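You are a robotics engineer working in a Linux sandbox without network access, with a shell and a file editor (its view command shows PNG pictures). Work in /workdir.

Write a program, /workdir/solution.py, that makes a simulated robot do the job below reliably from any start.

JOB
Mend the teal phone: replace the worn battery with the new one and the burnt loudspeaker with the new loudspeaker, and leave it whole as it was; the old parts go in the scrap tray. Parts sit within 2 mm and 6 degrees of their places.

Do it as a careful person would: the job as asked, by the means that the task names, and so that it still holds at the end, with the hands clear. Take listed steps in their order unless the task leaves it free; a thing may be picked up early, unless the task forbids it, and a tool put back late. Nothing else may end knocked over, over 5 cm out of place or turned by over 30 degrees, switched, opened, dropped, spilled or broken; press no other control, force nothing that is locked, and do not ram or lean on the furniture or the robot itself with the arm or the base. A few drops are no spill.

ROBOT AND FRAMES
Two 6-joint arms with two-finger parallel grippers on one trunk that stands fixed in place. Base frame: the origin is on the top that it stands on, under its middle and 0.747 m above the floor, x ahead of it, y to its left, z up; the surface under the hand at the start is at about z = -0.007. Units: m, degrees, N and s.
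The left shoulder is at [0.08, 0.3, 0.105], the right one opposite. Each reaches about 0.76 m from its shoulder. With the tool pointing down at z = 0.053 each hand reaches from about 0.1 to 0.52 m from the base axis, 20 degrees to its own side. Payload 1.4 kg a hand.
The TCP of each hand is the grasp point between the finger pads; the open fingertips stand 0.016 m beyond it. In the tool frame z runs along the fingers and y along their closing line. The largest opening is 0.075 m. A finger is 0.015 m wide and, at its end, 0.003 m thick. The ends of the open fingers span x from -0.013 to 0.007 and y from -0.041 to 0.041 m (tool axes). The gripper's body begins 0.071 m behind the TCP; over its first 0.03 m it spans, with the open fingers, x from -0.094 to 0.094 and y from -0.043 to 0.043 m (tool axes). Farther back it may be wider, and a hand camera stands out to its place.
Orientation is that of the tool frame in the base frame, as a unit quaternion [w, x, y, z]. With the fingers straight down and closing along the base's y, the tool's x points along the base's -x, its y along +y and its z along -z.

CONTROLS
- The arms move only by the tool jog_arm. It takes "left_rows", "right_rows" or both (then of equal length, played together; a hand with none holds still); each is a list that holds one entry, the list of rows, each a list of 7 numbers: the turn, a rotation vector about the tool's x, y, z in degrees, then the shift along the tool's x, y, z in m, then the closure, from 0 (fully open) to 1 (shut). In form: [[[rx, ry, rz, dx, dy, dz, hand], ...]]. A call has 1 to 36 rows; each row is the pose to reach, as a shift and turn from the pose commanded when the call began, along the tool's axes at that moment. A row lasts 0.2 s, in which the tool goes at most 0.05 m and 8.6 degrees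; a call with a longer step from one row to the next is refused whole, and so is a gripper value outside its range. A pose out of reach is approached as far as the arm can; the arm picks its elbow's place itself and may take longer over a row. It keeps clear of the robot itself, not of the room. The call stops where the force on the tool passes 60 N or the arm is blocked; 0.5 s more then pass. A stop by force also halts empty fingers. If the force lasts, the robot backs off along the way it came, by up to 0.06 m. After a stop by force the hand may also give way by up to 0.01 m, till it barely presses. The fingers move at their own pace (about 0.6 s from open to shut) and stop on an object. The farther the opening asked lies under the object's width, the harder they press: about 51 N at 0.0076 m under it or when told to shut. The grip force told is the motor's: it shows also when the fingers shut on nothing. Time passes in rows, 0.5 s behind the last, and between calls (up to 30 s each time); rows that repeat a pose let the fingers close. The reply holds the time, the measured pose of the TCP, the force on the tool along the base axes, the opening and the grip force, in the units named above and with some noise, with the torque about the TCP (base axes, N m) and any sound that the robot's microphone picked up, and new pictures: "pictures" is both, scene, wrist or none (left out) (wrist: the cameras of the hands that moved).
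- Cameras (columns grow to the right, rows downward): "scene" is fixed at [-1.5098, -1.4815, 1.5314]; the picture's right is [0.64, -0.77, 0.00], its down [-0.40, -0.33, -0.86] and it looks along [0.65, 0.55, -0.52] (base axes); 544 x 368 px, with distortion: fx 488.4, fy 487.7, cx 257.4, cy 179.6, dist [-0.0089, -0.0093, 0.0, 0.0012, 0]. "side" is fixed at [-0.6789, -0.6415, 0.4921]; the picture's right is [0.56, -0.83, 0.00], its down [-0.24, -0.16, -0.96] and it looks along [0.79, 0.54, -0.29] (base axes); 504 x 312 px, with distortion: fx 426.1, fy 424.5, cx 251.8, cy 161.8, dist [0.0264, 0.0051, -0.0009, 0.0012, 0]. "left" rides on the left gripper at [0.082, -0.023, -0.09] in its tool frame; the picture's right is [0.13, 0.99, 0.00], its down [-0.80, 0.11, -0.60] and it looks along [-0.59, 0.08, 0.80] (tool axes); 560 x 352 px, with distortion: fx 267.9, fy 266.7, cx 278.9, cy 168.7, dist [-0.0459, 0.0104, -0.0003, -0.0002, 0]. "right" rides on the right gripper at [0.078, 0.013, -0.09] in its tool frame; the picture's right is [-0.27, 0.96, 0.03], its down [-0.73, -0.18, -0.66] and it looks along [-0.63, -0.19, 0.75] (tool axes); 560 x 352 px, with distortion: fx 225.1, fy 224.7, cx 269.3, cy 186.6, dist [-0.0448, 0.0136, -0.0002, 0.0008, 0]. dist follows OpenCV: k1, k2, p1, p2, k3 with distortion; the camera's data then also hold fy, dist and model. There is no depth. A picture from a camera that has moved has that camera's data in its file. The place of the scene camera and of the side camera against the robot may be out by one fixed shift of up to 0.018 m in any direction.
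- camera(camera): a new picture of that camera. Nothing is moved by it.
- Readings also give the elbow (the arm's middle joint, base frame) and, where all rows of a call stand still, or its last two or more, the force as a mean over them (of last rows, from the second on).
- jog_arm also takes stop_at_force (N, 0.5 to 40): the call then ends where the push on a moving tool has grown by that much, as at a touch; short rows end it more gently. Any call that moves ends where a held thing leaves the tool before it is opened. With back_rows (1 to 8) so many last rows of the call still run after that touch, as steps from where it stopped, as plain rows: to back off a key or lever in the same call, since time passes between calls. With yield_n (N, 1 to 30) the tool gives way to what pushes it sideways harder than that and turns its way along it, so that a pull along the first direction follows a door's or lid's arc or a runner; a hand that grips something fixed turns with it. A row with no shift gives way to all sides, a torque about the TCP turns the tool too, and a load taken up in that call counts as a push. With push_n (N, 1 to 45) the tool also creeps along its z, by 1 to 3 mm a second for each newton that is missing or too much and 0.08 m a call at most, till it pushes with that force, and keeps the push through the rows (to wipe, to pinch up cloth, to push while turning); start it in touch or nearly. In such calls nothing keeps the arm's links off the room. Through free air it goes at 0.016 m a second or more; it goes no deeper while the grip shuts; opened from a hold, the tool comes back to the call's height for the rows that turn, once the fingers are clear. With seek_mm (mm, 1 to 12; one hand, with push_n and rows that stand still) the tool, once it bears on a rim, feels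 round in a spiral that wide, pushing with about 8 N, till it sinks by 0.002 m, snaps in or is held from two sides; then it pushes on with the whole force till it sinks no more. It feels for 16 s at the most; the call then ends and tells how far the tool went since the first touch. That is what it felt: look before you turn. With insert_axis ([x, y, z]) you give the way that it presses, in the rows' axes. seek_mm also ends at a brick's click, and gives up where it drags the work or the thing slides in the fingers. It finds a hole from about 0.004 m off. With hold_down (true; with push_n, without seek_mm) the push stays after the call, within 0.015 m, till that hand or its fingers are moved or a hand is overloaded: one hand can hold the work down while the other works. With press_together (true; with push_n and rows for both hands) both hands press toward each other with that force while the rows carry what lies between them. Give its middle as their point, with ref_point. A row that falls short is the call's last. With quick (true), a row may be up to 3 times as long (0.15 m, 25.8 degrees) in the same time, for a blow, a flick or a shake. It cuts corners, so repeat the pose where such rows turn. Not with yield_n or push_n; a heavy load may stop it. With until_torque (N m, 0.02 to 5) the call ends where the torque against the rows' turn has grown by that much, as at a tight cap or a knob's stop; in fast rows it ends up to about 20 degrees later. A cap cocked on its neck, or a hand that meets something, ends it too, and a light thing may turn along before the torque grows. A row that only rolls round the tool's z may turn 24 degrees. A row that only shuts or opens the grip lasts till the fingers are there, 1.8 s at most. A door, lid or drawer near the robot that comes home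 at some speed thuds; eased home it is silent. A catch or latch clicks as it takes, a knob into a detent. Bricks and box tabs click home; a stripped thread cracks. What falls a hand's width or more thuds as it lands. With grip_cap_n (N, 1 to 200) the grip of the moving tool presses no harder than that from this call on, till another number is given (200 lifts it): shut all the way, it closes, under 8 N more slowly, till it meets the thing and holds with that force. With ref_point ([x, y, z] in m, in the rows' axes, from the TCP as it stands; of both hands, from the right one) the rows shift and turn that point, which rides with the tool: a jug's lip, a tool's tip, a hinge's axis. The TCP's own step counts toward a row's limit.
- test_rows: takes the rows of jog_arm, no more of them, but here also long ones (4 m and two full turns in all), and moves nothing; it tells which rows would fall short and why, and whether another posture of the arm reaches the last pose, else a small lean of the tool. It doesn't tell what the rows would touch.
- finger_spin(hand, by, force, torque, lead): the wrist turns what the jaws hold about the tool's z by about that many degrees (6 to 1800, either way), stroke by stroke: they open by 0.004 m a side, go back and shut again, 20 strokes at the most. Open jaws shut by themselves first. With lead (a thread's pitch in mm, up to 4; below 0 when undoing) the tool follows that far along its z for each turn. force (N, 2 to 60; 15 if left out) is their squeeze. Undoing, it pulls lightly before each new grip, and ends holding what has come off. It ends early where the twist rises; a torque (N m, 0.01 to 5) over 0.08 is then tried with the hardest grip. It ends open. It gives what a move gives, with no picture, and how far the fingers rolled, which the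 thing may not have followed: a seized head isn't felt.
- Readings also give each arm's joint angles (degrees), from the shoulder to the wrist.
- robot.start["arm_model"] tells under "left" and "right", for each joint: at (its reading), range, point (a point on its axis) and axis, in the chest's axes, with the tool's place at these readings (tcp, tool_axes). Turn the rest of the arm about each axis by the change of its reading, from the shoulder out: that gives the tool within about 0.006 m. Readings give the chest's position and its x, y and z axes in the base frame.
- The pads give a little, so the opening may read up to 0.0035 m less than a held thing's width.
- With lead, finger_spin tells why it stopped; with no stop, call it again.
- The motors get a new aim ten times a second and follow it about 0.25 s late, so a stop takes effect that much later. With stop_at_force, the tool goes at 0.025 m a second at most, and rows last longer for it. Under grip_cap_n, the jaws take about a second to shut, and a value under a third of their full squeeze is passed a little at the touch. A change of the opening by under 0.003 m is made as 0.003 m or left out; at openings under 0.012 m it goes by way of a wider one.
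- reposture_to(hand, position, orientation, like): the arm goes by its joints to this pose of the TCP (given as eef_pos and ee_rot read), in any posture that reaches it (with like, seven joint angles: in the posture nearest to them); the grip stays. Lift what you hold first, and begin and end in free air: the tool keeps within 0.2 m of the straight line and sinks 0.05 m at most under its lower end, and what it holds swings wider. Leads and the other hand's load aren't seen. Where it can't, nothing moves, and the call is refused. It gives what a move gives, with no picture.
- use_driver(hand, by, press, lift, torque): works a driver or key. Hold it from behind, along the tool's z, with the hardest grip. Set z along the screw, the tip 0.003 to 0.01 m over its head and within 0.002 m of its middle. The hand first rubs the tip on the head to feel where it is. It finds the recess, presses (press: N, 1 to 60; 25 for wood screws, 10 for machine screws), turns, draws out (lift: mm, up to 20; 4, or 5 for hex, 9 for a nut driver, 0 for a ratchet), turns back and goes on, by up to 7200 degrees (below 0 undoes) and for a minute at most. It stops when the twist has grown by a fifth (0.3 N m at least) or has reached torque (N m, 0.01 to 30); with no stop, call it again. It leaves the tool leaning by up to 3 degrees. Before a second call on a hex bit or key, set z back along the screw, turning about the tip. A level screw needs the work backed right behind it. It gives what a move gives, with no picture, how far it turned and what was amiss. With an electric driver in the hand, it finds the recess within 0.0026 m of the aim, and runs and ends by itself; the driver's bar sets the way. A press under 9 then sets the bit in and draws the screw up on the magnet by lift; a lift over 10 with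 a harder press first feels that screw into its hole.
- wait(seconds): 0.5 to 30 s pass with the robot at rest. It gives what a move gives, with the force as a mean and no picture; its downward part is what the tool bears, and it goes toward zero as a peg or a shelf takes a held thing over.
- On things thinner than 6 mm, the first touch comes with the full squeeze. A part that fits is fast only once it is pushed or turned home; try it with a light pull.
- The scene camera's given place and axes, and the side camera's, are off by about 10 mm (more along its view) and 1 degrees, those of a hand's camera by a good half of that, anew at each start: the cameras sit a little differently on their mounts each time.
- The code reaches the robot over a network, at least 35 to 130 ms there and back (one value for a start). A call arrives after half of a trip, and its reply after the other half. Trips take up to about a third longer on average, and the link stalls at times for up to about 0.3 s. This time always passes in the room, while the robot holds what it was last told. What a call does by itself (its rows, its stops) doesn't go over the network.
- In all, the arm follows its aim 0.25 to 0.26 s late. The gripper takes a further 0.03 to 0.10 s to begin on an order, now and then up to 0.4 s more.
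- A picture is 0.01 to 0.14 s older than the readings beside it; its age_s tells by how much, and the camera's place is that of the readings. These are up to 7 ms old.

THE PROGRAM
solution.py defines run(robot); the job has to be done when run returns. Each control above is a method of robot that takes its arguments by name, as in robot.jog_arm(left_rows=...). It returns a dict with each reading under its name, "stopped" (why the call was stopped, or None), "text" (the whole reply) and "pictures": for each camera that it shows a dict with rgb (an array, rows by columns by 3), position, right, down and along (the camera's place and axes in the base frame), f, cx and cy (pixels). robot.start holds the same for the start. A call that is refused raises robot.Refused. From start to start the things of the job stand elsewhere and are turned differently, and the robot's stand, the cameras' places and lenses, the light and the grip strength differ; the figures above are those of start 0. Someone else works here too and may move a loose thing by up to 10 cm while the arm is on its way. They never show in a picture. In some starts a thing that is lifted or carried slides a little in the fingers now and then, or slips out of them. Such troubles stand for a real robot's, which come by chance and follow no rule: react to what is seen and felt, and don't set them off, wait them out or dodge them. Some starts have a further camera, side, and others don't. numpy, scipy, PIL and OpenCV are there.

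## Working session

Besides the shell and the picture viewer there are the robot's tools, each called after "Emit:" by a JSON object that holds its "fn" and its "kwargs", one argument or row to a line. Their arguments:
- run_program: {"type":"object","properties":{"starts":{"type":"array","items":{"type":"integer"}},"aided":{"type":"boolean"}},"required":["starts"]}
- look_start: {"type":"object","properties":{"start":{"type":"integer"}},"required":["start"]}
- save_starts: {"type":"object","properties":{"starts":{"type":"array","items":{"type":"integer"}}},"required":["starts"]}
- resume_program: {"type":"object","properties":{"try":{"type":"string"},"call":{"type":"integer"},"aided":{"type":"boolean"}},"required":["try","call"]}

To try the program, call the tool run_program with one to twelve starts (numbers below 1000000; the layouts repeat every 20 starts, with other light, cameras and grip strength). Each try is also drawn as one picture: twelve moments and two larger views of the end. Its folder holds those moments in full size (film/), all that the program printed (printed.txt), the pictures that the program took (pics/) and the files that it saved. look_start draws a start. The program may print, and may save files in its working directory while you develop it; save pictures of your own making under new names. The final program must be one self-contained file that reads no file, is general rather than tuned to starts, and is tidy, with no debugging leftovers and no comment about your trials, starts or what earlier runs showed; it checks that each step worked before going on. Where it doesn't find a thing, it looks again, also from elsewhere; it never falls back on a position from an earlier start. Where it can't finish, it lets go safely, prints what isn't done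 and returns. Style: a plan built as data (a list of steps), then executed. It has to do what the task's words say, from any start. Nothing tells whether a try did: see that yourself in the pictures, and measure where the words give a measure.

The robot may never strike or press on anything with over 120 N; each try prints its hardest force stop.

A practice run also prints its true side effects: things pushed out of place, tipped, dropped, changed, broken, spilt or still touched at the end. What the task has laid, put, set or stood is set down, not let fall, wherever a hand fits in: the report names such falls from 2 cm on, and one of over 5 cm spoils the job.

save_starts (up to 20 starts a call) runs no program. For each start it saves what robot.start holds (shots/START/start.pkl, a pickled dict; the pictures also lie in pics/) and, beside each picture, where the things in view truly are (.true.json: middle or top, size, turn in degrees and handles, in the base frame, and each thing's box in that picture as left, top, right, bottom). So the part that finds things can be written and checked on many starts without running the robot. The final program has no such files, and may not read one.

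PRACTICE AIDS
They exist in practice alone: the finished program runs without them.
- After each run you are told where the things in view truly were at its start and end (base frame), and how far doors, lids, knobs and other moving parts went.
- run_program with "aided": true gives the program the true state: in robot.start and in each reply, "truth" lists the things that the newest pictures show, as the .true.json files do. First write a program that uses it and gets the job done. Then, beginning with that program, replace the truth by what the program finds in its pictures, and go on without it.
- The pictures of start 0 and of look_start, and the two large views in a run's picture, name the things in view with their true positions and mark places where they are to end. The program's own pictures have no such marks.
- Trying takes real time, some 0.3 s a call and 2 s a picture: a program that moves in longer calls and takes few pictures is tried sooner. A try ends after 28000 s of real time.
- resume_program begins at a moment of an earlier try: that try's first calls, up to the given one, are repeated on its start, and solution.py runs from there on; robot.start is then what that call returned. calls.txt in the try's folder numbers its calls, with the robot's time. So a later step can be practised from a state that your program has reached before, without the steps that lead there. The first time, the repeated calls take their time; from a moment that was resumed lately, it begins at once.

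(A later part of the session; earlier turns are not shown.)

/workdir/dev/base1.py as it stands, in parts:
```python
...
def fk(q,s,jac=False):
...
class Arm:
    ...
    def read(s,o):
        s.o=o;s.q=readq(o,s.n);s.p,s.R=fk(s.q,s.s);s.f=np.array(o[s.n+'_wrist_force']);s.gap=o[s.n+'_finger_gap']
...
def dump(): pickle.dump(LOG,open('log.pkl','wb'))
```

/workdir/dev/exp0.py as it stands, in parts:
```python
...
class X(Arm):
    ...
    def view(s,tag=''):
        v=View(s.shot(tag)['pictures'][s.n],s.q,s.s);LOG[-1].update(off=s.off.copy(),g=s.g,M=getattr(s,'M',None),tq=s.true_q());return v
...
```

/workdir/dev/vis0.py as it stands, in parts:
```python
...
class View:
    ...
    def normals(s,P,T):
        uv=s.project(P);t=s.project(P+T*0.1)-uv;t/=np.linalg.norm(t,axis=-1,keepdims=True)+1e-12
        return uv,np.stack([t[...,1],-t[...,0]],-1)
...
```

```bash
mkdir -p /workdir/src && cd /workdir/src && cat > a_geom.py <<'EOF'
"""Mends the teal phone: a new battery and a new loudspeaker go in, the old ones to the scrap tray.

Lengths are in millimetres and angles in degrees. The hand cameras are compared with drawings of the
things; one Kalman filter keeps the things' poses, their scale and the errors of arms and cameras.
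"""
from collections import namedtuple
from functools import lru_cache

import cv2
import numpy as np
from numpy.linalg import inv, norm
from scipy.spatial.transform import Rotation

# ---------------------------------------------------------------------------------------- geometry


def shift(x=0.0, y=0.0, z=0.0):
    T = np.eye(4)
    T[:3, 3] = x, y, z
    return T


def turn(axis, angle):
    i, j = {"x": (1, 2), "y": (2, 0), "z": (0, 1)}[axis]
    T = np.eye(4)
    T[i, i] = T[j, j] = np.cos(np.radians(angle))
    T[j, i] = np.sin(np.radians(angle))
    T[i, j] = -T[j, i]
    return T


def twist(v):
    """Pose from a shift and a rotation vector."""
    T = shift(*v[:3])
    T[:3, :3] = cv2.Rodrigues(np.radians(np.asarray(v[3:6], float)))[0]
    return T


def untwist(T):
    return np.r_[T[:3, 3], Rotation.from_matrix(T[:3, :3]).as_rotvec(degrees=True)]


def apply(T, points):
    return np.asarray(points) @ T[:3, :3].T + T[:3, 3]


def heading(T):
    return np.degrees(np.arctan2(T[1, 0], T[0, 0]))


def lean(T):
    return np.degrees(np.arccos(np.clip(T[2, 2], -1, 1)))


def flat(x, y, z, yaw):
    return shift(x, y, z) @ turn("z", yaw)


def slope(f, n):
    """Jacobian of f at the zero vector of length n."""
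    here = f(np.zeros(n))
    return np.stack([(f(d * 1e-3) - here) * 1e3 for d in np.eye(n)], -1)


# -------------------------------------------------------------------------------------- kinematics

TIP = 14.8
TCP_TO_HAND = shift(z=TIP) @ turn("y", 180)
JOINT_LOW = np.array([-140, -70, 8, -85, 10, -112])
JOINT_HIGH = np.array([140, 85, 165, 84.5, 170, 112])


def forward(q, side):
    """Hand frame (at the fingertips, z up the fingers, x away from the camera) and its Jacobian."""
    chain = [((60, 300 * side, 105), "z", -side, q[0]), ((20, 0, 0), "y", 1, q[1]),
             ((0, 0, 264), "y", 1, q[2]), ((-60, 0, 245), "y", 1, q[3]),
             ((0, 0, 73.6), "x", -side, q[4] - 90), ((0, 0, 0), "z", -side, q[5])]
    T, axes, origins = np.eye(4), [], []
    for link, axis, sign, angle in chain:
        T = T @ shift(*link) @ turn(axis, sign * angle)
        axes.append(sign * T[:3, "xyz".index(axis)])
        origins.append(T[:3, 3])
    T = T @ shift(44, 0, 166.7) @ TCP_TO_HAND
    return T, np.vstack([np.radians(np.cross(axes, T[:3, 3] - origins)).T, np.transpose(axes)])


def pose_error(goal, T):
    return np.r_[goal[:3, 3] - T[:3, 3], untwist(goal @ inv(T))[3:]]


def inverse(goal, side, q=None):
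    """Joint angles for a hand pose, NaN where there are none."""
    if q is None:
        bearing = np.degrees(np.arctan2(goal[1, 3] - 300 * side, goal[0, 3] - 60))
        q = [-side * bearing, 25, 80, 75, 90, side * ((heading(goal) - bearing + 180) % 360 - 180)]
    q = np.array(q, float)
    for _ in range(20):
        T, J = forward(q, side)
        step = np.linalg.solve(J, pose_error(goal, T))
        q += step * min(1, 20 / (abs(step).max() + 1e-9))
        if abs(step).max() < 1e-2:
            return q
    return np.full(6, np.nan)


EOF
cat > b_model.py <<'EOF'
# ---------------------------------------------------------------------------- drawings of the things

Face = namedtuple("Face", "points colour weight")

# Rounded slabs, back to front: x, y, length, width, corner radius, top, thickness, colour, edge weight.
SLABS = {
    "holder": [(0, 0, 163, 96.1, 7.8, -34.3, 6, (85, 92, 90), 1)],
    "frame": [
        (0, 0, 131, 61.45, 9.1, -8.4, 1.5, (42, 47, 48), 1),
        (0, 0, 127, 57.5, 7, -6.5, 1.9, (52, 57, 58), 0),
        (-53, 13, 16, 22.4, 2, -5.5, 1, (45, 105, 60), 1),
        (-57.6, 6.6, 6.8, 8.4, 0.2, -4.2, 1.3, (95, 105, 103), 1),
        (-52, 17.5, 8, 8, 4, -4, 1.5, (95, 100, 98), 0),
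        (37.6, 16.7, 16.4, 14.6, 2, -5.5, 1, (35, 75, 48), 1),
        (44.4, -7.2, 30, 33.6, 2, -5.5, 1, (45, 105, 60), 1),
        (38, 17, 11.5, 11, 0.2, -4.4, 1.1, (95, 105, 100), 1),
        (54.5, -12.2, 7, 10.6, 0.2, -4.7, 0.8, (35, 40, 42), 1),
        (43, -8.4, 14, 19.4, 0.2, -4.6, 0.9, (160, 100, 58), 1),
        (53, 16.4, 9.6, 9.6, 1, -3.6, 2.9, (95, 103, 100), 1),
        (53, 16.4, 8, 8, 4, -3.4, 0, (25, 30, 36), 1)],
    "shell": [
        (0, 0, 131, 61.45, 9.1, 0, 8.4, (30, 108, 100), 1),
        (54.05, 16.45, 15.5, 15.2, 5.1, 0, 0, (25, 30, 32), 1)],
    "upper cover": [
        (0, 27.4, 28, 1, 0.2, -1, 4, (32, 38, 46), 0),
        (0, -27.4, 28, 1, 0.2, -1, 4, (32, 38, 46), 0),
        (0, 0, 39, 56, 3.5, 0, 0.9, (35, 42, 52), 1),
        (-3, -2.5, 15, 13, 5.5, 0, 0, (150, 112, 88), 0),
        (-5.5, 18, 6.5, 6.5, 0.1, 0, 0, (120, 130, 130), 1),
        (10, -18, 6.5, 6.5, 0.1, 0, 0, (120, 130, 130), 1)],
    "lower cover": [
        (0, 27.4, 10, 1, 0.2, -1, 4, (32, 38, 46), 0),
        (0, -27.4, 10, 1, 0.2, -1, 4, (32, 38, 46), 0),
        (0, 0, 20, 56, 3.5, 0, 0.9, (38, 46, 56), 1)],
    "worn battery": [
        (0, 0, 63, 50, 1, 0, 4, (118, 130, 132), 1),
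        (29, 0, 4.6, 49.4, 0.3, 0, 0, (150, 135, 25), 1),
        (-20.3, -14.2, 10.5, 10.5, 0.1, 0, 0, (65, 72, 75), 0)],
    "burnt speaker": [
        (0, 0, 13.5, 21.2, 1.5, 0, 4, (100, 74, 48), 1),
        (0, 2.2, 9.2, 13.8, 0.1, 0, 0, (62, 46, 28), 1),
        (0, 2.2, 6, 9.8, 0.1, 0, 0, (34, 38, 38), 1),
        (2.8, -7.8, 3, 2.2, 0.1, 0, 0, (140, 125, 55), 1),
        (-2.8, -7.8, 3, 2.2, 0.1, 0, 0, (140, 125, 55), 1)],
}
SEATS = {"shell": (0, 0, 0), "upper cover": (42.6, 0, -1.5), "lower cover": (-51.9, 0, -1.5),
         "worn battery": (-7.2, 0, -2.5), "burnt speaker": (-53, -11.4, -2.5)}
FINGER = np.array([[-6, 26, 78.8], [-6.01, 22.84, 63.8], [-6.17, 7.34, 27.08], [-5.94, 2.71, 0],
                   [-6.13, 0, 0], [6.25, -0.72, 1.57], [57.84, 2.87, 57], [80, 4, 80.8]])


def subdivide(corners, pitch):
    """A closed outline with no segment longer than pitch."""
    return np.vstack([np.linspace(a, b, int(norm(b - a) / pitch) + 1, endpoint=False)
                      for a, b in zip(corners, np.roll(corners, -1, 0))])


def slab_faces(x, y, length, width, radius, top, thickness, colour, weight):
    corners = []
    for quarter, (sx, sy) in enumerate([(1, 1), (-1, 1), (-1, -1), (1, -1)]):
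        for a in np.linspace(quarter, quarter + 1, 2 + int(1.5 * np.sqrt(radius))) * np.pi / 2:
            corners.append([x + sx * (length / 2 - radius + 1e-3) + radius * np.cos(a),
                            y + sy * (width / 2 - radius + 1e-3) + radius * np.sin(a), top])
    rim, colour = subdivide(np.array(corners), np.clip(max(length, width) / 16, 1.5, 4)), np.float32(colour)
    wall = [Face(np.vstack([rim, rim - [0, 0, thickness]]), 0.6 * colour, None)] if thickness else []
    return wall + [Face(rim, colour, weight)]


@lru_cache(None)
def drawing(name):
    return [face for slab in SLABS[name] for face in slab_faces(*slab)]


def placed(faces, T, scale=1.0):
    return [face._replace(points=apply(T, face.points * scale)) for face in faces]


def finger_faces(gap):
    rim = subdivide(FINGER + [0, gap / 2, 0], 2.5)
    return [Face(rim * [1, side, 1], np.float32((30, 35, 38)), 1.0 * (rim[:, 2] < 55)) for side in (1, -1)]


EOF
cat > c_vision.py <<'EOF'
# ------------------------------------------------------------------------------------------ vision

OPPONENT = np.float32([[0.3, 0.5, 0.2], [0.8, -0.8, 0], [-0.35, -0.35, 0.7]])
FINE = 4


def blur(image, sigma):
    return cv2.GaussianBlur(image, (0, 0), sigma)


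def gradients(image, sigma):
    """Gradients of brightness and hue: rows by columns by direction by channel."""
    smooth = blur(image, sigma) @ OPPONENT.T
    return np.stack([cv2.Sobel(smooth, -1, 1, 0), cv2.Sobel(smooth, -1, 0, 1)], 2) * np.float32(sigma / 8)


def sample(image, uv):
    return cv2.remap(image, uv.astype(np.float32), None, cv2.INTER_LINEAR, borderMode=cv2.BORDER_REPLICATE)


def nearest(image, uv):
    """Pixel values at uv, zero outside the picture."""
    padded = np.pad(image, [(1, 1), (1, 1)] + [(0, 0)] * (image.ndim - 2))
    at = np.clip(np.rint(uv) + 1, 0, [image.shape[1] + 1, image.shape[0] + 1]).astype(int)
    return padded[at[..., 1], at[..., 0]]


class View:
    """One picture of a hand camera."""

    def __init__(self, picture):
        self.image = picture["rgb"].astype(np.float32)
        self.size = np.array(self.image.shape[1::-1])
        self.focal = np.array([picture["f"], picture.get("fy", picture["f"])])
        self.centre = np.array([picture["cx"], picture["cy"]])
        self.distortion = picture.get("dist", [0] * 5)
        pixels = cv2.resize(self.image, None, fx=0.125, fy=0.125, interpolation=cv2.INTER_AREA).reshape(-1, 3)
        tint = pixels[:, 1:].max(1) - pixels[:, 0]
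        self.mat = np.median(pixels[tint >= np.percentile(tint, 75)], 0)
        self.edge_maps = {}

    def project(self, points):
        xy = np.clip(points[..., :2] / np.maximum(points[..., 2:], 5), -2.5, 2.5)
        x, y = xy[..., 0], xy[..., 1]
        r = x * x + y * y
        k1, k2, p1, p2, k3 = self.distortion
        radial = 1 + r * (k1 + r * (k2 + r * k3))
        return np.stack([x * radial + 2 * p1 * x * y + p2 * (r + 2 * x * x),
                         y * radial + 2 * p2 * x * y + p1 * (r + 2 * y * y)], -1) * self.focal + self.centre

    def shows(self, uv, margin=3):
        return ((uv > margin) & (uv < self.size - 1 - margin)).all(-1)

    def edges(self, sigma):
        """Gradients whose length tends to 1 on clear edges."""
        if sigma not in self.edge_maps:
            g = gradients(self.image, sigma)
            strength = np.sqrt((g * g).sum((2, 3), keepdims=True))
            self.edge_maps[sigma] = g / (strength + 1.5 * np.median(strength) + 0.01 * self.image.mean())
        return self.edge_maps[sigma]


class Sketch:
    """Faces (in camera axes, back to front) drawn as the camera would see them, around those sought."""

    def __init__(self, view, behind, sought, before, margin):
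        self.view, self.faces = view, behind + sought + before
        outlines = [view.project(face.points) for face in self.faces]
        own = range(len(behind), len(behind) + len(sought))
        extent = np.vstack([outlines[i] for i in own])
        self.corner = np.clip(extent.min(0) - margin, 0, view.size - 8).astype(int)
        width, height = np.clip(extent.max(0) + margin, self.corner + 8, view.size).astype(int) - self.corner
        self.labels = np.zeros((height * FINE, width * FINE), np.uint8)
        for i, (face, uv) in enumerate(zip(self.faces, outlines)):
            polygon = np.rint(((uv - self.corner + 0.5) * FINE - 0.5) * 16).astype(np.int32)
            cv2.fillPoly(self.labels, [cv2.convexHull(polygon) if face.weight is None else polygon], i + 1, shift=4)
        palette = np.zeros((256, 1, 3), np.uint8)
        palette[:len(self.faces) + 1, 0] = [view.mat] + [face.colour for face in self.faces]
        self.image = np.float32(cv2.resize(cv2.LUT(cv2.merge([self.labels] * 3), palette), (width, height),
                                           interpolation=cv2.INTER_AREA))
        self.collect_edges(own, outlines)

    def collect_edges(self, own, outlines):
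        """Keeps the points of the sought outlines that nothing hides, with their normals in the picture."""
        rows = []
        for i in own:
            points, _, weight = self.faces[i]
            if weight is not None and np.any(weight):
                along = np.roll(outlines[i], -1, 0) - outlines[i]
                length = norm(along, axis=1) + 1e-9
                rows.append(np.c_[(points + np.roll(points, -1, 0)) / 2, along[:, 1] / length, -along[:, 0] / length,
                                  weight * np.minimum(length / 4, 1), np.full(len(points), i + 1)])
        rows = np.vstack(rows)
        uv = self.view.project(rows[:, :3])
        labels = self.labels[FINE // 2::FINE, FINE // 2::FINE]
        front, around = (nearest(cv2.dilate(labels, np.ones((n, n))), uv - self.corner) for n in (3, 7))
        keep = self.view.shows(uv) & (front == rows[:, 6]) & (around <= own[-1] + 1) & (rows[:, 5] > 0.1)
        self.points, self.normals, self.weights, self.uv = rows[keep, :3], rows[keep, 3:5], rows[keep, 5], uv[keep]
        self.share = self.weights.sum() / rows[:, 5].sum()

    def agreement(self, moves, sigma):
        """How well the picture's edges match the drawn ones (at most 1) for each move of the edge points."""
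        drawn = nearest(gradients(self.image, np.hypot(sigma, 0.8)), self.uv - self.corner).reshape(-1, 6)
        strength = norm(drawn, axis=1)
        weights = self.weights / (strength + 3)
        seen = nearest(self.view.edges(sigma), self.uv + moves).reshape(len(moves), -1)
        return seen @ np.float32(drawn * weights[:, None]).ravel() / (weights @ strength + 1)

    def recoloured(self):
        """The drawing with each face in the shades that the picture has there."""
        (x, y), (height, width) = self.corner, self.image.shape[:2]
        real, image, covers = self.view.image[y:y + height, x:x + width], self.image.copy(), []
        coarse = self.labels[FINE // 2::FINE, FINE // 2::FINE]
        for label in np.unique(coarse):
            left, top, w, h = cv2.boundingRect(cv2.dilate(np.uint8(coarse == label), np.ones((3, 3))))
            mask = np.uint8(self.labels[top * FINE:(top + h) * FINE, left * FINE:(left + w) * FINE] == label) * 240
            cover = cv2.resize(mask, (w, h), interpolation=cv2.INTER_AREA) / np.float32(240)
            covers.append((np.s_[top:top + h, left:left + w], cv2.merge([cover] * 3)))
        for power in (3, 1, 1):
            rest = real - blur(image, 0.8)
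            for box, cover in covers:
                trust = blur(cover, 0.8) ** power
                image[box] += cover * cv2.blur(rest[box] * trust, (15, 15)) / (cv2.blur(trust, (15, 15)) + 0.003)
        return blur(image, 0.8)

    def offsets(self, reach):
        """How far along its normal each edge lies from where it is drawn, and how sure that is."""
        def profile(image, uv, half):
            across = np.arange(-half, half + 0.1, 0.5)[:, None] * self.normals[:, None]
            values = sum(sample(image, (uv + k * self.normals[:, ::-1] * [1, -1])[:, None] + across) for k in (-1, 0, 1))
            return (values[:, 2:] - values[:, :-2]) / 3

        drawn = profile(self.recoloured(), self.uv - self.corner, 2.5)
        taper = np.hanning(drawn.shape[1] + 2)[1:-1]
        seen = np.lib.stride_tricks.sliding_window_view(profile(self.view.image, self.uv, 2.5 + reach), len(taper), 1)
        drawn = drawn.transpose(0, 2, 1)[:, None]
        energy = (drawn ** 2 * taper).sum((2, 3))
        match = (seen * drawn * taper).sum((2, 3)) / np.sqrt(energy * ((seen ** 2 * taper).sum((2, 3)) + 0.2 * energy) + 1e-6)
        best, each = np.clip(match.argmax(1), 1, match.shape[1] - 2), np.arange(len(match))
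        low, peak, high = (match[each, best + k] for k in (-1, 0, 1))
        offset = (best + np.clip(0.5 * (low - high) / np.minimum(low - 2 * peak + high, -1e-6), -1, 1)) / 2 - reach
        sure = np.clip(peak / 0.9, 0, 1) ** 4 * (peak >= np.maximum(low, high)) * energy[:, 0] / (energy[:, 0] + 300)
        return offset, sure * self.weights


Fit = namedtuple("Fit", "change covariance score share")


def fit(view, layers, prior):
    """Finds the change of a thing's pose and scale that makes its drawing match the picture.

    layers(change) gives the faces behind it, its own and those before it; prior is the change's covariance.
    """
    def draw(change, margin):
        behind, sought, before = layers(change)
        sketch = Sketch(view, behind, sought, before, margin)
        corners = np.vstack([face.points for face in sought if face.weight is not None])
        closest = ((sketch.points[:, None] - corners) ** 2).sum(2).argmin(1)

        def where(d):
            moved = layers(change + d)[1]
            return view.project(np.vstack([face.points for face in moved if face.weight is not None])[closest])
        return sketch, slope(where, len(change))

    change, root, limit = np.zeros(len(prior)), np.linalg.cholesky(prior), np.inf
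    nothing = Fit(change, prior, 0.0, 0.0)
    while limit > 2:
        sketch, J = draw(change, 12)
        if len(J) < 8:
            return nothing
        _, sizes, ways = np.linalg.svd(J.reshape(-1, len(change)) @ root / np.sqrt(len(J)), full_matrices=False)
        spans, step = np.minimum(3.5 * sizes, limit), 1.0
        while np.prod(2 * (spans // step) + 1) * len(J) > 1.5e6:
            step *= 1.26
        grid = np.stack(np.meshgrid(*[np.arange(-n, n + 1) * step / (size + 1e-9)
                                      for n, size in zip(spans // step, sizes)]), -1).reshape(-1, len(change))
        trials = grid @ ways @ root.T
        strain = (np.linalg.solve(root, (change + trials).T) ** 2).sum(0)
        scores = sketch.agreement(np.tensordot(trials, J, (1, 2)), max(1.0, round(0.7 * step, 1)))
        change, limit = change + trials[(scores - 0.004 * strain).argmax()], 1.5 * step
    stiffness = inv(prior)
    for reach in (3, 2, 1.5, 1.5):
        sketch, J = draw(change, 8)
        if len(J) < 8:
            return nothing
        offset, sure = sketch.offsets(reach)
        J, step = np.einsum("na,nak->nk", sketch.normals, J), np.zeros(len(change))
        for width in np.geomspace(reach, 0.5, 6):
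            weighted = J.T * sure / (1 + ((offset - J @ step) / width) ** 2) / 0.5 ** 2
            covariance = inv(weighted @ J + stiffness)
            step = covariance @ (weighted @ offset - stiffness @ change)
        change = change + step
    view.last = sketch, offset, sure, offset - J @ step  # DEV
    return Fit(change, covariance, sketch.agreement((J @ step)[None, :, None] * sketch.normals, 1.0)[0], sketch.share)


EOF
cat > ../dev/lib.py <<'EOF'
import glob,pickle,sys,time
for f in sorted(glob.glob('/workdir/src/[a-z]_*.py')): exec(compile(open(f).read(),f,'exec'))
np.set_printoptions(suppress=True,linewidth=200,precision=2)
f2=lambda a:' '.join('%6.2f'%x for x in a)
def overlay(view,sc=3,both=True):
    sk,off,sure,res=view.last;(x,y),(h,w)=sk.corner,sk.image.shape[:2]
    up=lambda im:cv2.resize((255*(np.clip(im[...,::-1],0,255)/255.)**.65).astype(np.uint8),None,fx=sc,fy=sc,interpolation=cv2.INTER_CUBIC)
    im=up(view.image[y:y+h,x:x+w])
    for p,s,r in zip(sk.uv-sk.corner,sure/sk.weights,res):
        cv2.circle(im,tuple(np.round(((p+.5)*sc-.5)*16).astype(int)),18,(0,255,0) if s>.2 and abs(r)<.4 else (0,0,255) if s>.2 else (255,0,255),-1,cv2.LINE_AA,4)
    return np.hstack([im[::-1,::-1],up(sk.recoloured())[::-1,::-1]]) if both else im[::-1,::-1]
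def tile(ims,cols,out='/workdir/pics/m.png'):
    rows=[]
    for i in range(0,len(ims),cols):
        r=ims[i:i+cols];H=max(a.shape[0] for a in r);rows.append(np.hstack([np.pad(a,((0,H-a.shape[0]),(0,2),(0,0))) for a in r]))
    W=max(a.shape[1] for a in rows);cv2.imwrite(out,np.vstack([np.pad(a,((0,2),(0,W-a.shape[1]),(0,0))) for a in rows]))
EOF
cd .. && cat > dev/t1.py <<'EOF'
from lib import *
L=[e for e in pickle.load(open('runs/013_start0/log.pkl','rb')) if 'A' in e]
F=drawing('holder')+drawing('frame')+sum([placed(drawing(n),shift(*SEATS[n])) for n in('worn battery','burnt speaker')],[])
ims=[]
for i,e in enumerate(L):
    v=View(e['o']['pictures']['left']);fg=placed(finger_faces(e['gap']*1e3),e['M']@TCP_TO_HAND)
    t=time.time();r=fit(v,lambda c:([],placed(F,e['A']@twist(c)),fg),np.diag([2,2,2,1,1,1.])**2)
    print(i,f2(r.change),f2(np.sqrt(np.diag(r.covariance))),'%.2f %.2f %.2fs'%(r.score,r.share,time.time()-t))
    if i in(1,6):ims.append(overlay(v,2.7))
tile(ims,1)
import base1
q=np.array([10,20,70,75,85,30.])
for s in(1,-1):print(forward(q,s)[0]@inv(TCP_TO_HAND),base1.fk(q,s)[0]*1e3,inverse(forward(q,s)[0],s))
EOF
python3 dev/t1.py
```

```text
0   0.28   0.44  -0.63  -0.48  -0.13   0.09   0.06   0.05   0.15   0.11   0.13   0.05 0.73 0.80 0.37s
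1   0.01   0.31   0.14  -0.07   0.64   0.27   0.05   0.04   0.10   0.09   0.09   0.04 0.71 0.79 0.36s
2   0.26   0.01  -0.04  -0.31   0.20  -0.11   0.08   0.05   0.09   0.09   0.06   0.05 0.66 0.75 0.32s
3   0.96  -0.14  -0.47   0.37  -0.03   0.23   0.09   0.05   0.07   0.07   0.05   0.05 0.68 0.73 0.40s
4   0.13  -0.24   0.75   0.14   0.35   0.18   0.05   0.05   0.09   0.10   0.08   0.05 0.65 0.75 0.38s
5   0.13  -0.36   0.71  -0.46   0.32   0.22   0.04   0.04   0.07   0.11   0.07   0.04 0.67 0.74 0.45s
6  -0.15  -0.11   0.32  -0.31   0.15   0.14   0.04   0.03   0.06   0.10   0.07   0.04 0.73 0.73 0.42s
7  -0.22  -0.21  -0.07   0.37  -0.11   0.11   0.04   0.04   0.07   0.08   0.08   0.04 0.70 0.84 0.39s
8   0.25  -0.13  -0.05   0.03   0.08   0.10   0.07   0.05   0.10   0.10   0.07   0.05 0.68 0.79 0.31s
9  -0.05  -0.06   0.72   0.32   0.10   0.09   0.06   0.06   0.11   0.12   0.08   0.05 0.62 0.55 0.28s
10   0.07   0.08   0.09  -0.05   0.03   0.01   0.04   0.04   0.07   0.09   0.07   0.04 0.56 0.69 0.37s
11  -0.05  -0.07   0.27   0.01  -0.02   0.21   0.04   0.04   0.06   0.10   0.08   0.04 0.55 0.70 0.39s
12   0.37  -0.84  -0.86   1.10  -0.16   0.14   0.05   0.05   0.11   0.09   0.10   0.05 0.72 0.79 0.36s
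[[ -0.92  -0.31   0.24 427.92]
 [ -0.34   0.93  -0.13 198.12]
 [ -0.18  -0.2   -0.96 173.57]
 [  0.     0.     0.     1.  ]] [427.92 198.12 173.57] [10. 20. 70. 75. 85. 30.]
[[  -0.92    0.31    0.24  427.92]
 [   0.34    0.93    0.13 -198.12]
 [  -0.18    0.2    -0.96  173.57]
 [   0.      0.      0.      1.  ]] [ 427.92 -198.12  173.57] [10. 20. 70. 75. 85. 30.]
```

View /workdir/pics/m.png

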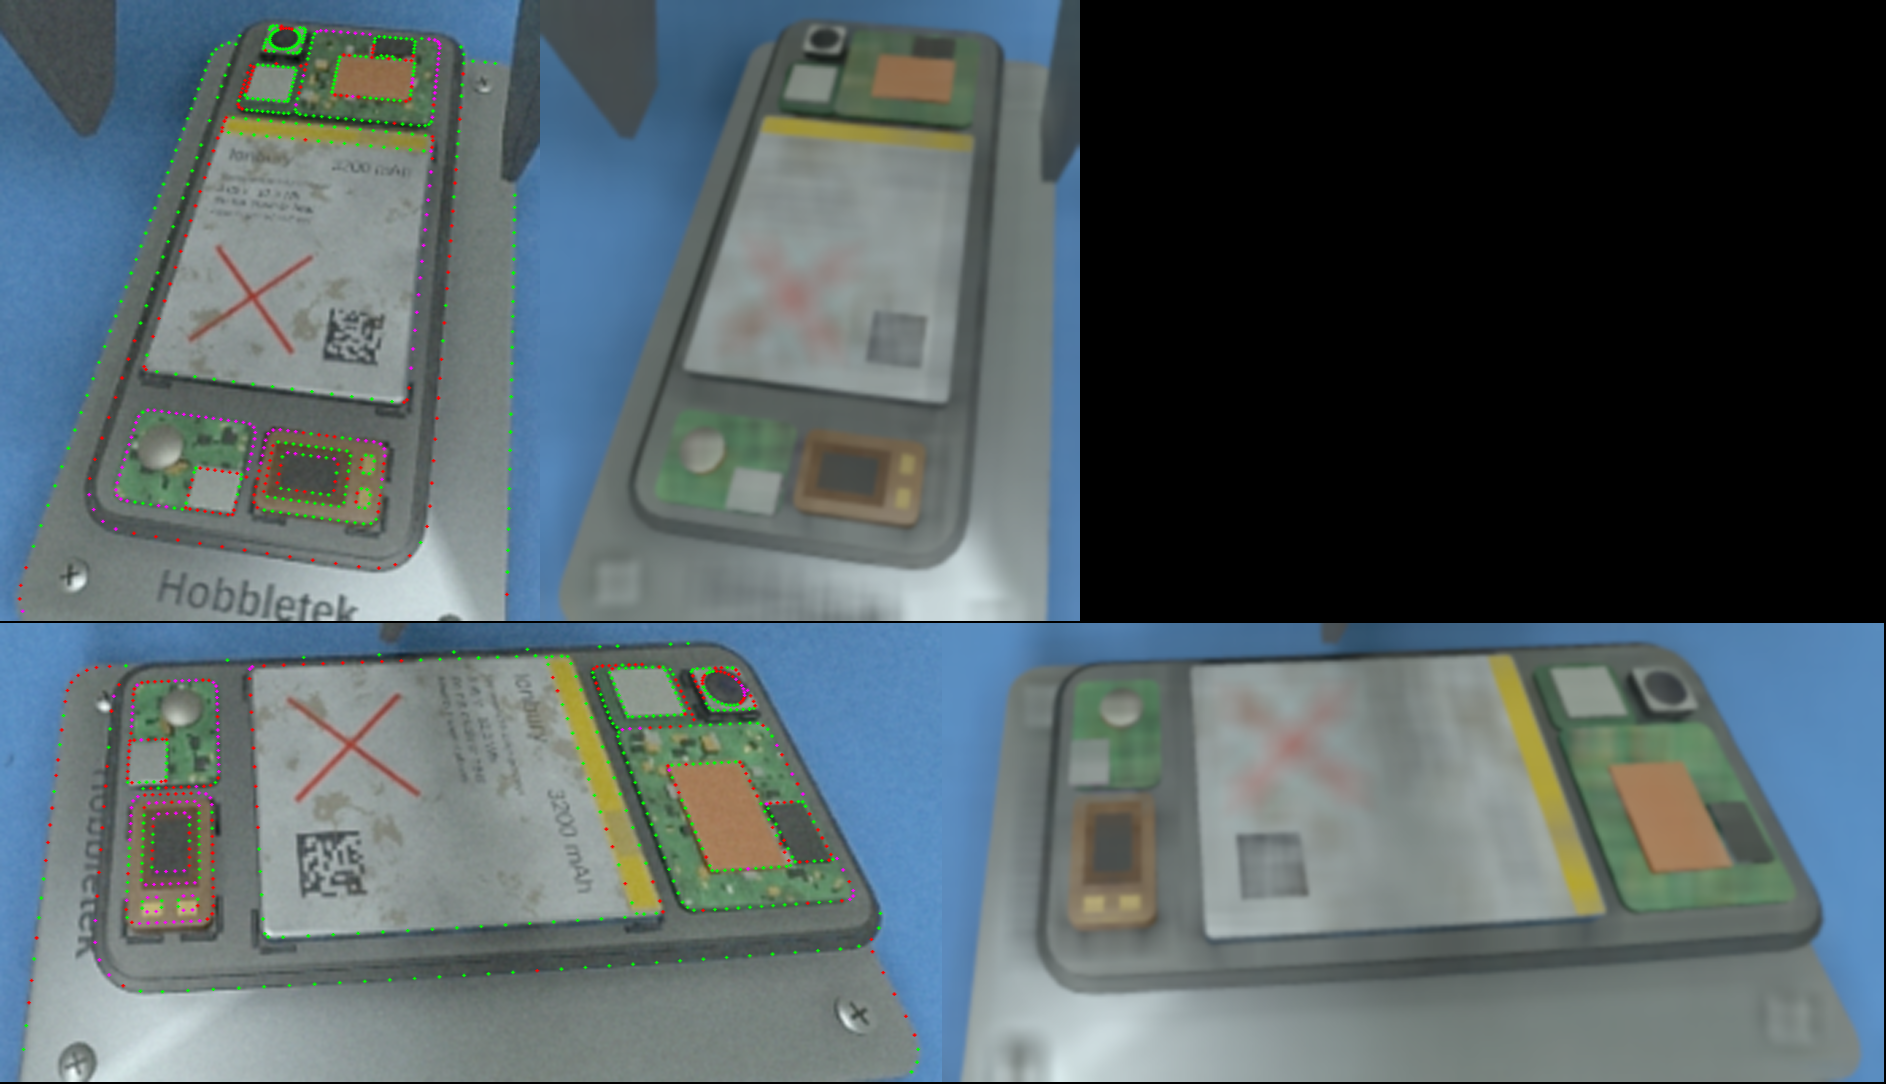

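```bash
cd /workdir && sed -i 's/energy\[:, 0\] + 300/energy[:, 0] + 100/; s/^        self.share = self.weights.sum() \/ rows\[:, 5\].sum()/&\n        self.ids = rows[keep, 6].astype(int) - 1 - own[0]  # DEV/' src/c_vision.py && cat > dev/cal.py <<'EOF'
from lib import *
import lib
# obs: dict(view, names, A, before, behind, seated(bool), s)
def build(o):
    F=[];own=[]
    for n in o['names']:
        off=np.array(SEATS.get(n,(0,0,0)) if o.get('seated') else (0,0,0),float)
        for k,sl in enumerate(SLABS[n]):
            fs=slab_faces(*sl);F+=placed(fs,shift(*off));own+=[(n,k,off)]*len(fs)
    return F,own
def calibrate(obs,sig,iters=4,first=(2,2,2,1,1,1),colours=True):
    keys=[(n,k) for n in dict.fromkeys(n for o in obs for n in o['names']) for k in range(len(SLABS[n]))];ix={k:i*6 for i,k in enumerate(keys)};N=6*len(keys)
    g0=np.array([SLABS[n][k][:6] for n,k in keys],float).ravel();g=g0.copy();S=np.array([sig(n,k) for n,k in keys],float).ravel()+1e-4
    for it in range(iters):
        H=np.diag(S**-2.);b=(g0-g)/S**2;sc=[];rs=[];col={}
        for n,k in keys:
            if SLABS[n][k][6]==0:
                base=max(j for j in range(k) if SLABS[n][j][6]>0);r=np.zeros(N);r[ix[n,k]+5]=1;r[ix[n,base]+5]=-1;H+=np.outer(r,r)*1e6;b-=r*(r@g)*1e6
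        for o in obs:
            F,own=build(o);v=o['view'];s=o.get('s',1.)
            r=fit(v,lambda c:(o.get('behind',[]),placed(F,o['A']@twist(c),s),o['before']),np.diag(first if it==0 else o.get('sig',[.3,.3,.5,.4,.4,.3]))**2.)
            sk,off,sure,res=v.last;o['A']=A=o['A']@twist(r.change);sc.append(r.score);o['score']=r.score
            if r.score<0.3: continue
            P=sk.points;D=np.einsum('na,nak->nk',sk.normals,slope(lambda d:v.project(P+A[:3,:3]@d),3));Q=apply(inv(A),P)
            B=np.c_[D,np.radians(np.cross(Q,D))];J=np.zeros((len(P),N))
            for i,f in enumerate(sk.ids):
                n,k,of=own[f];cx,cy,lx,ly,rr,z=SLABS[n][k][:6];q=Q[i,:2]/s-of[:2]-[cx,cy];sg=np.sign(q);e=np.maximum(abs(q)-[lx/2-rr,ly/2-rr],0);nn=e*sg/(norm(e)+1e-9)
                J[i,ix[n,k]:ix[n,k]+6]=s*np.array([D[i,0],D[i,1],D[i,0]*sg[0]/2,D[i,1]*sg[1]/2,D[i,:2]@(nn-sg) if e.min()>0.05*rr else 0,D[i,2]])
            w=np.sqrt(sure/(1+(res/(1.0 if it<2 else .6))**2))/0.5*o.get('w',1);Jw=J*w[:,None];Bw=B*w[:,None]
            Pj=Jw-Bw@np.linalg.lstsq(Bw,Jw,rcond=None)[0];H+=Pj.T@Pj;b+=Pj.T@(res*w);rs.append(np.sqrt((w*w*res*res).sum()/(w*w).sum()))
            if colours and it==iters-1:
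                lab=sk.labels[2::4,2::4];im=v.image[sk.corner[1]:,sk.corner[0]:][:lab.shape[0],:lab.shape[1]]
                for f,(n,k,_) in enumerate(own):
                    m=cv2.erode(np.uint8(lab==f+1+len(o.get('behind',[]))),np.ones((3,3)))>0
                    if m.sum()>3:col.setdefault((n,k,F[f].weight is None),[]).append(np.median(im[m],0))
        g=g+np.linalg.solve(H,b);sd=np.sqrt(np.diag(inv(H)))
        for n,k in keys:
            x=g[ix[n,k]:ix[n,k]+6];x[4]=np.clip(x[4],0.05,min(x[2:4])/2);SLABS[n][k]=(*map(float,x),*SLABS[n][k][6:])
        drawing.cache_clear();print('iter',it,'score',np.mean(sc).round(3),'min',np.min(sc).round(2),'rms',np.mean(rs).round(3))
    for n,k in keys:
        c=lambda w:tuple(np.median(col[n,k,w],0).round().astype(int).tolist()) if (n,k,w) in col else None
        print('%-14s'%n,k,tuple(round(x,2) for x in SLABS[n][k][:7]),c(False),c(True),'sd',' '.join('%.2f'%x for x in sd[ix[n,k]:ix[n,k]+6]))
def save_model():
    import re
    s=open('/workdir/src/b_model.py').read();a=s.index('SLABS = {');b=s.index('\n}\n',a)
    num=lambda x:('%.2f'%(round(x*20)/20+0.)).rstrip('0').rstrip('.')
    t='SLABS = {\n'+'\n'.join('    "%s": [\n'%n+',\n'.join('        ('+', '.join(map(num,sl[:7]))+', %s, %s)'%(tuple(sl[7]),num(sl[8])) for sl in v)+'],' for n,v in SLABS.items())
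    open('/workdir/src/b_model.py','w').write(s[:a]+t+s[b:])
EOF
cat > dev/t2.py <<'EOF'
from cal import *
obs=[]
def add(run,names,sel):
    L=[e for e in pickle.load(open(f'runs/{run}/log.pkl','rb')) if 'A' in e]
    for e in L[sel]: obs.append(dict(view=View(e['o']['pictures']['left']),names=names,A=e['A'],seated=True,before=placed(finger_faces(e['gap']*1e3),e['M']@TCP_TO_HAND)))
add('013_start0',['holder','frame','worn battery','burnt speaker'],slice(None))
add('011_start0',['holder','frame','worn battery','upper cover','lower cover'],slice(None))
add('010_start0',['holder','frame','shell'],slice(0,14,3))
def sig(n,k):
    s=[1,1,1,1,1 if SLABS[n][k][4]>.5 else 0,1]
    if (n,k)==('shell',0): s=[0,0,1,0,1,0]
    if (n,k)==('frame',0): s=[0,0,1,1,1,1]
    if SLABS[n][k][1]==0: s[1]=0
    if n=='holder':s[0]=0
    return s
calibrate(obs,sig,5,first=(3,3,3,1.5,1.5,1))
print(f2([o['score'] for o in obs]))
tile([overlay(obs[i]['view'],2.5,False) for i in(1,6,14,19,22,29)],3)
pickle.dump(SLABS,open('dev/slabs1.pkl','wb'))
EOF
python3 dev/t2.py
```

```text
iter 0 score 0.636 min 0.47 rms 0.348
iter 1 score 0.651 min 0.47 rms 0.282
iter 2 score 0.652 min 0.47 rms 0.232
iter 3 score 0.655 min 0.47 rms 0.223
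iter 4 score 0.656 min 0.47 rms 0.22
holder         0 (0.0, 0.0, 163.33, 96.01, 7.32, -33.92, 6) (73, 82, 80) (20, 50, 80) sd 0.00 0.00 0.14 0.09 0.08 0.11
frame          0 (-0.0, 0.0, 130.98, 61.22, 8.31, -8.22, 1.5) (42, 48, 47) (22, 30, 32) sd 0.00 0.00 0.12 0.06 0.07 0.10
frame          1 (0.0, 0.0, 127.0, 57.5, 7.0, -6.5, 1.9) (48, 53, 52) (18, 26, 27) sd 1.00 0.00 1.00 1.00 1.00 1.00
frame          2 (-52.56, 13.24, 16.17, 21.58, 1.97, -4.93, 1) (49, 83, 55) None sd 0.06 0.04 0.07 0.09 0.24 0.11
frame          3 (-56.97, 5.9, 6.64, 8.09, 0.2, -3.19, 1.3) (106, 118, 112) None sd 0.06 0.04 0.06 0.06 0.00 0.11
frame          4 (-52.0, 17.5, 8.0, 8.0, 4.0, -4.0, 1.5) (85, 92, 81) None sd 1.00 1.00 1.00 1.00 1.00 1.00
frame          5 (37.76, 16.84, 15.44, 14.33, 1.4, -6.03, 1) (32, 47, 36) None sd 0.10 0.27 0.15 0.54 0.41 0.16
frame          6 (44.52, -7.25, 29.54, 33.12, 1.42, -5.08, 1) (42, 64, 42) None sd 0.08 0.04 0.09 0.07 0.27 0.12
frame          7 (37.76, 16.46, 11.49, 10.56, 0.2, -3.69, 1.1) (91, 101, 92) None sd 0.07 0.05 0.08 0.07 0.00 0.12
frame          8 (54.14, -12.59, 6.56, 10.29, 0.2, -3.81, 0.8) (30, 34, 32) None sd 0.09 0.07 0.09 0.12 0.00 0.14
frame          9 (42.55, -8.65, 13.41, 19.16, 0.2, -3.52, 0.9) (108, 70, 42) None sd 0.07 0.04 0.07 0.07 0.00 0.12
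frame          10 (53.47, 16.32, 9.4, 9.46, 0.34, -3.63, 2.9) (85, 94, 88) (7, 8, 7) sd 0.10 0.06 0.14 0.11 0.36 0.12
frame          11 (53.78, 16.53, 8.63, 8.31, 4.15, -3.63, 0) (22, 26, 25) None sd 0.09 0.06 0.25 0.22 0.41 0.12
worn battery   0 (0.31, -0.0, 62.84, 49.38, 1.15, -0.05, 4) (97, 106, 104) (19, 21, 22) sd 0.45 0.00 0.89 0.05 0.14 0.10
worn battery   1 (29.6, -0.0, 4.77, 48.6, 0.3, -0.05, 0) (100, 90, 29) None sd 0.04 0.00 0.04 0.11 0.00 0.10
worn battery   2 (-20.3, -14.2, 10.5, 10.5, 0.1, -0.05, 0) (72, 79, 78) None sd 1.00 1.00 1.00 1.00 0.00 0.10
burnt speaker  0 (0.34, -0.0, 13.44, 22.07, 1.71, 0.37, 4) (84, 70, 48) (34, 30, 21) sd 0.06 0.00 0.05 0.09 0.20 0.10
burnt speaker  1 (0.42, 1.42, 9.15, 13.44, 0.1, 0.37, 0) (55, 42, 29) None sd 0.06 0.04 0.05 0.06 0.00 0.10
burnt speaker  2 (0.42, 1.39, 5.87, 9.65, 0.1, 0.37, 0) (35, 38, 35) None sd 0.06 0.05 0.07 0.08 0.00 0.10
burnt speaker  3 (3.11, -8.45, 2.94, 1.96, 0.1, 0.37, 0) (128, 116, 65) None sd 0.08 0.06 0.12 0.10 0.00 0.10
burnt speaker  4 (-2.33, -8.45, 2.99, 1.92, 0.1, 0.37, 0) (130, 116, 65) None sd 0.08 0.06 0.12 0.10 0.00 0.10
upper cover    0 (0.0, 27.4, 28.0, 1.0, 0.2, -1.0, 4) None None sd 1.00 1.00 1.00 1.00 0.00 1.00
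upper cover    1 (0.0, -27.4, 28.0, 1.0, 0.2, -1.0, 4) None (24, 34, 39) sd 1.00 1.00 1.00 1.00 0.00 1.00
upper cover    2 (-0.11, 0.0, 38.51, 55.8, 2.91, 0.26, 0.9) (38, 45, 44) None sd 0.07 0.00 0.07 0.08 0.20 0.11
upper cover    3 (-3.0, -2.5, 15.0, 13.0, 5.5, 0.26, 0) (94, 78, 65) None sd 1.00 1.00 1.00 1.00 1.00 0.11
upper cover    4 (-6.81, 17.63, 5.04, 6.84, 0.1, 0.26, 0) (82, 92, 89) None sd 0.18 0.07 0.33 0.12 0.00 0.11
upper cover    5 (8.24, -18.39, 6.64, 6.86, 0.1, 0.26, 0) (81, 90, 88) None sd 0.22 0.06 0.42 0.11 0.00 0.11
lower cover    0 (0.0, 27.4, 10.0, 1.0, 0.2, -1.0, 4) None (15, 21, 25) sd 1.00 1.00 1.00 1.00 0.00 1.00
lower cover    1 (0.0, -27.4, 10.0, 1.0, 0.2, -1.0, 4) None (27, 37, 43) sd 1.00 1.00 1.00 1.00 0.00 1.00
lower cover    2 (-0.7, 0.0, 19.8, 55.92, 3.19, 0.28, 0.9) (47, 55, 58) None sd 0.06 0.00 0.04 0.09 0.13 0.10
shell          0 (-0.0, 0.0, 131.01, 61.45, 8.2, -0.0, 8.4) (30, 92, 93) (35, 85, 98) sd 0.00 0.00 0.18 0.00 0.15 0.00
shell          1 (54.37, 16.63, 15.67, 15.41, 4.72, 0.0, 0) (31, 35, 32) None sd 0.11 0.08 0.23 0.18 0.37 0.00
  0.74   0.73   0.69   0.71   0.68   0.71   0.77   0.71   0.70   0.63   0.57   0.56   0.74   0.73   0.71   0.65   0.59   0.57   0.54   0.75   0.74   0.64   0.65   0.62   0.66   0.60   0.47   0.69   0.62   0.60   0.61   0.60
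```

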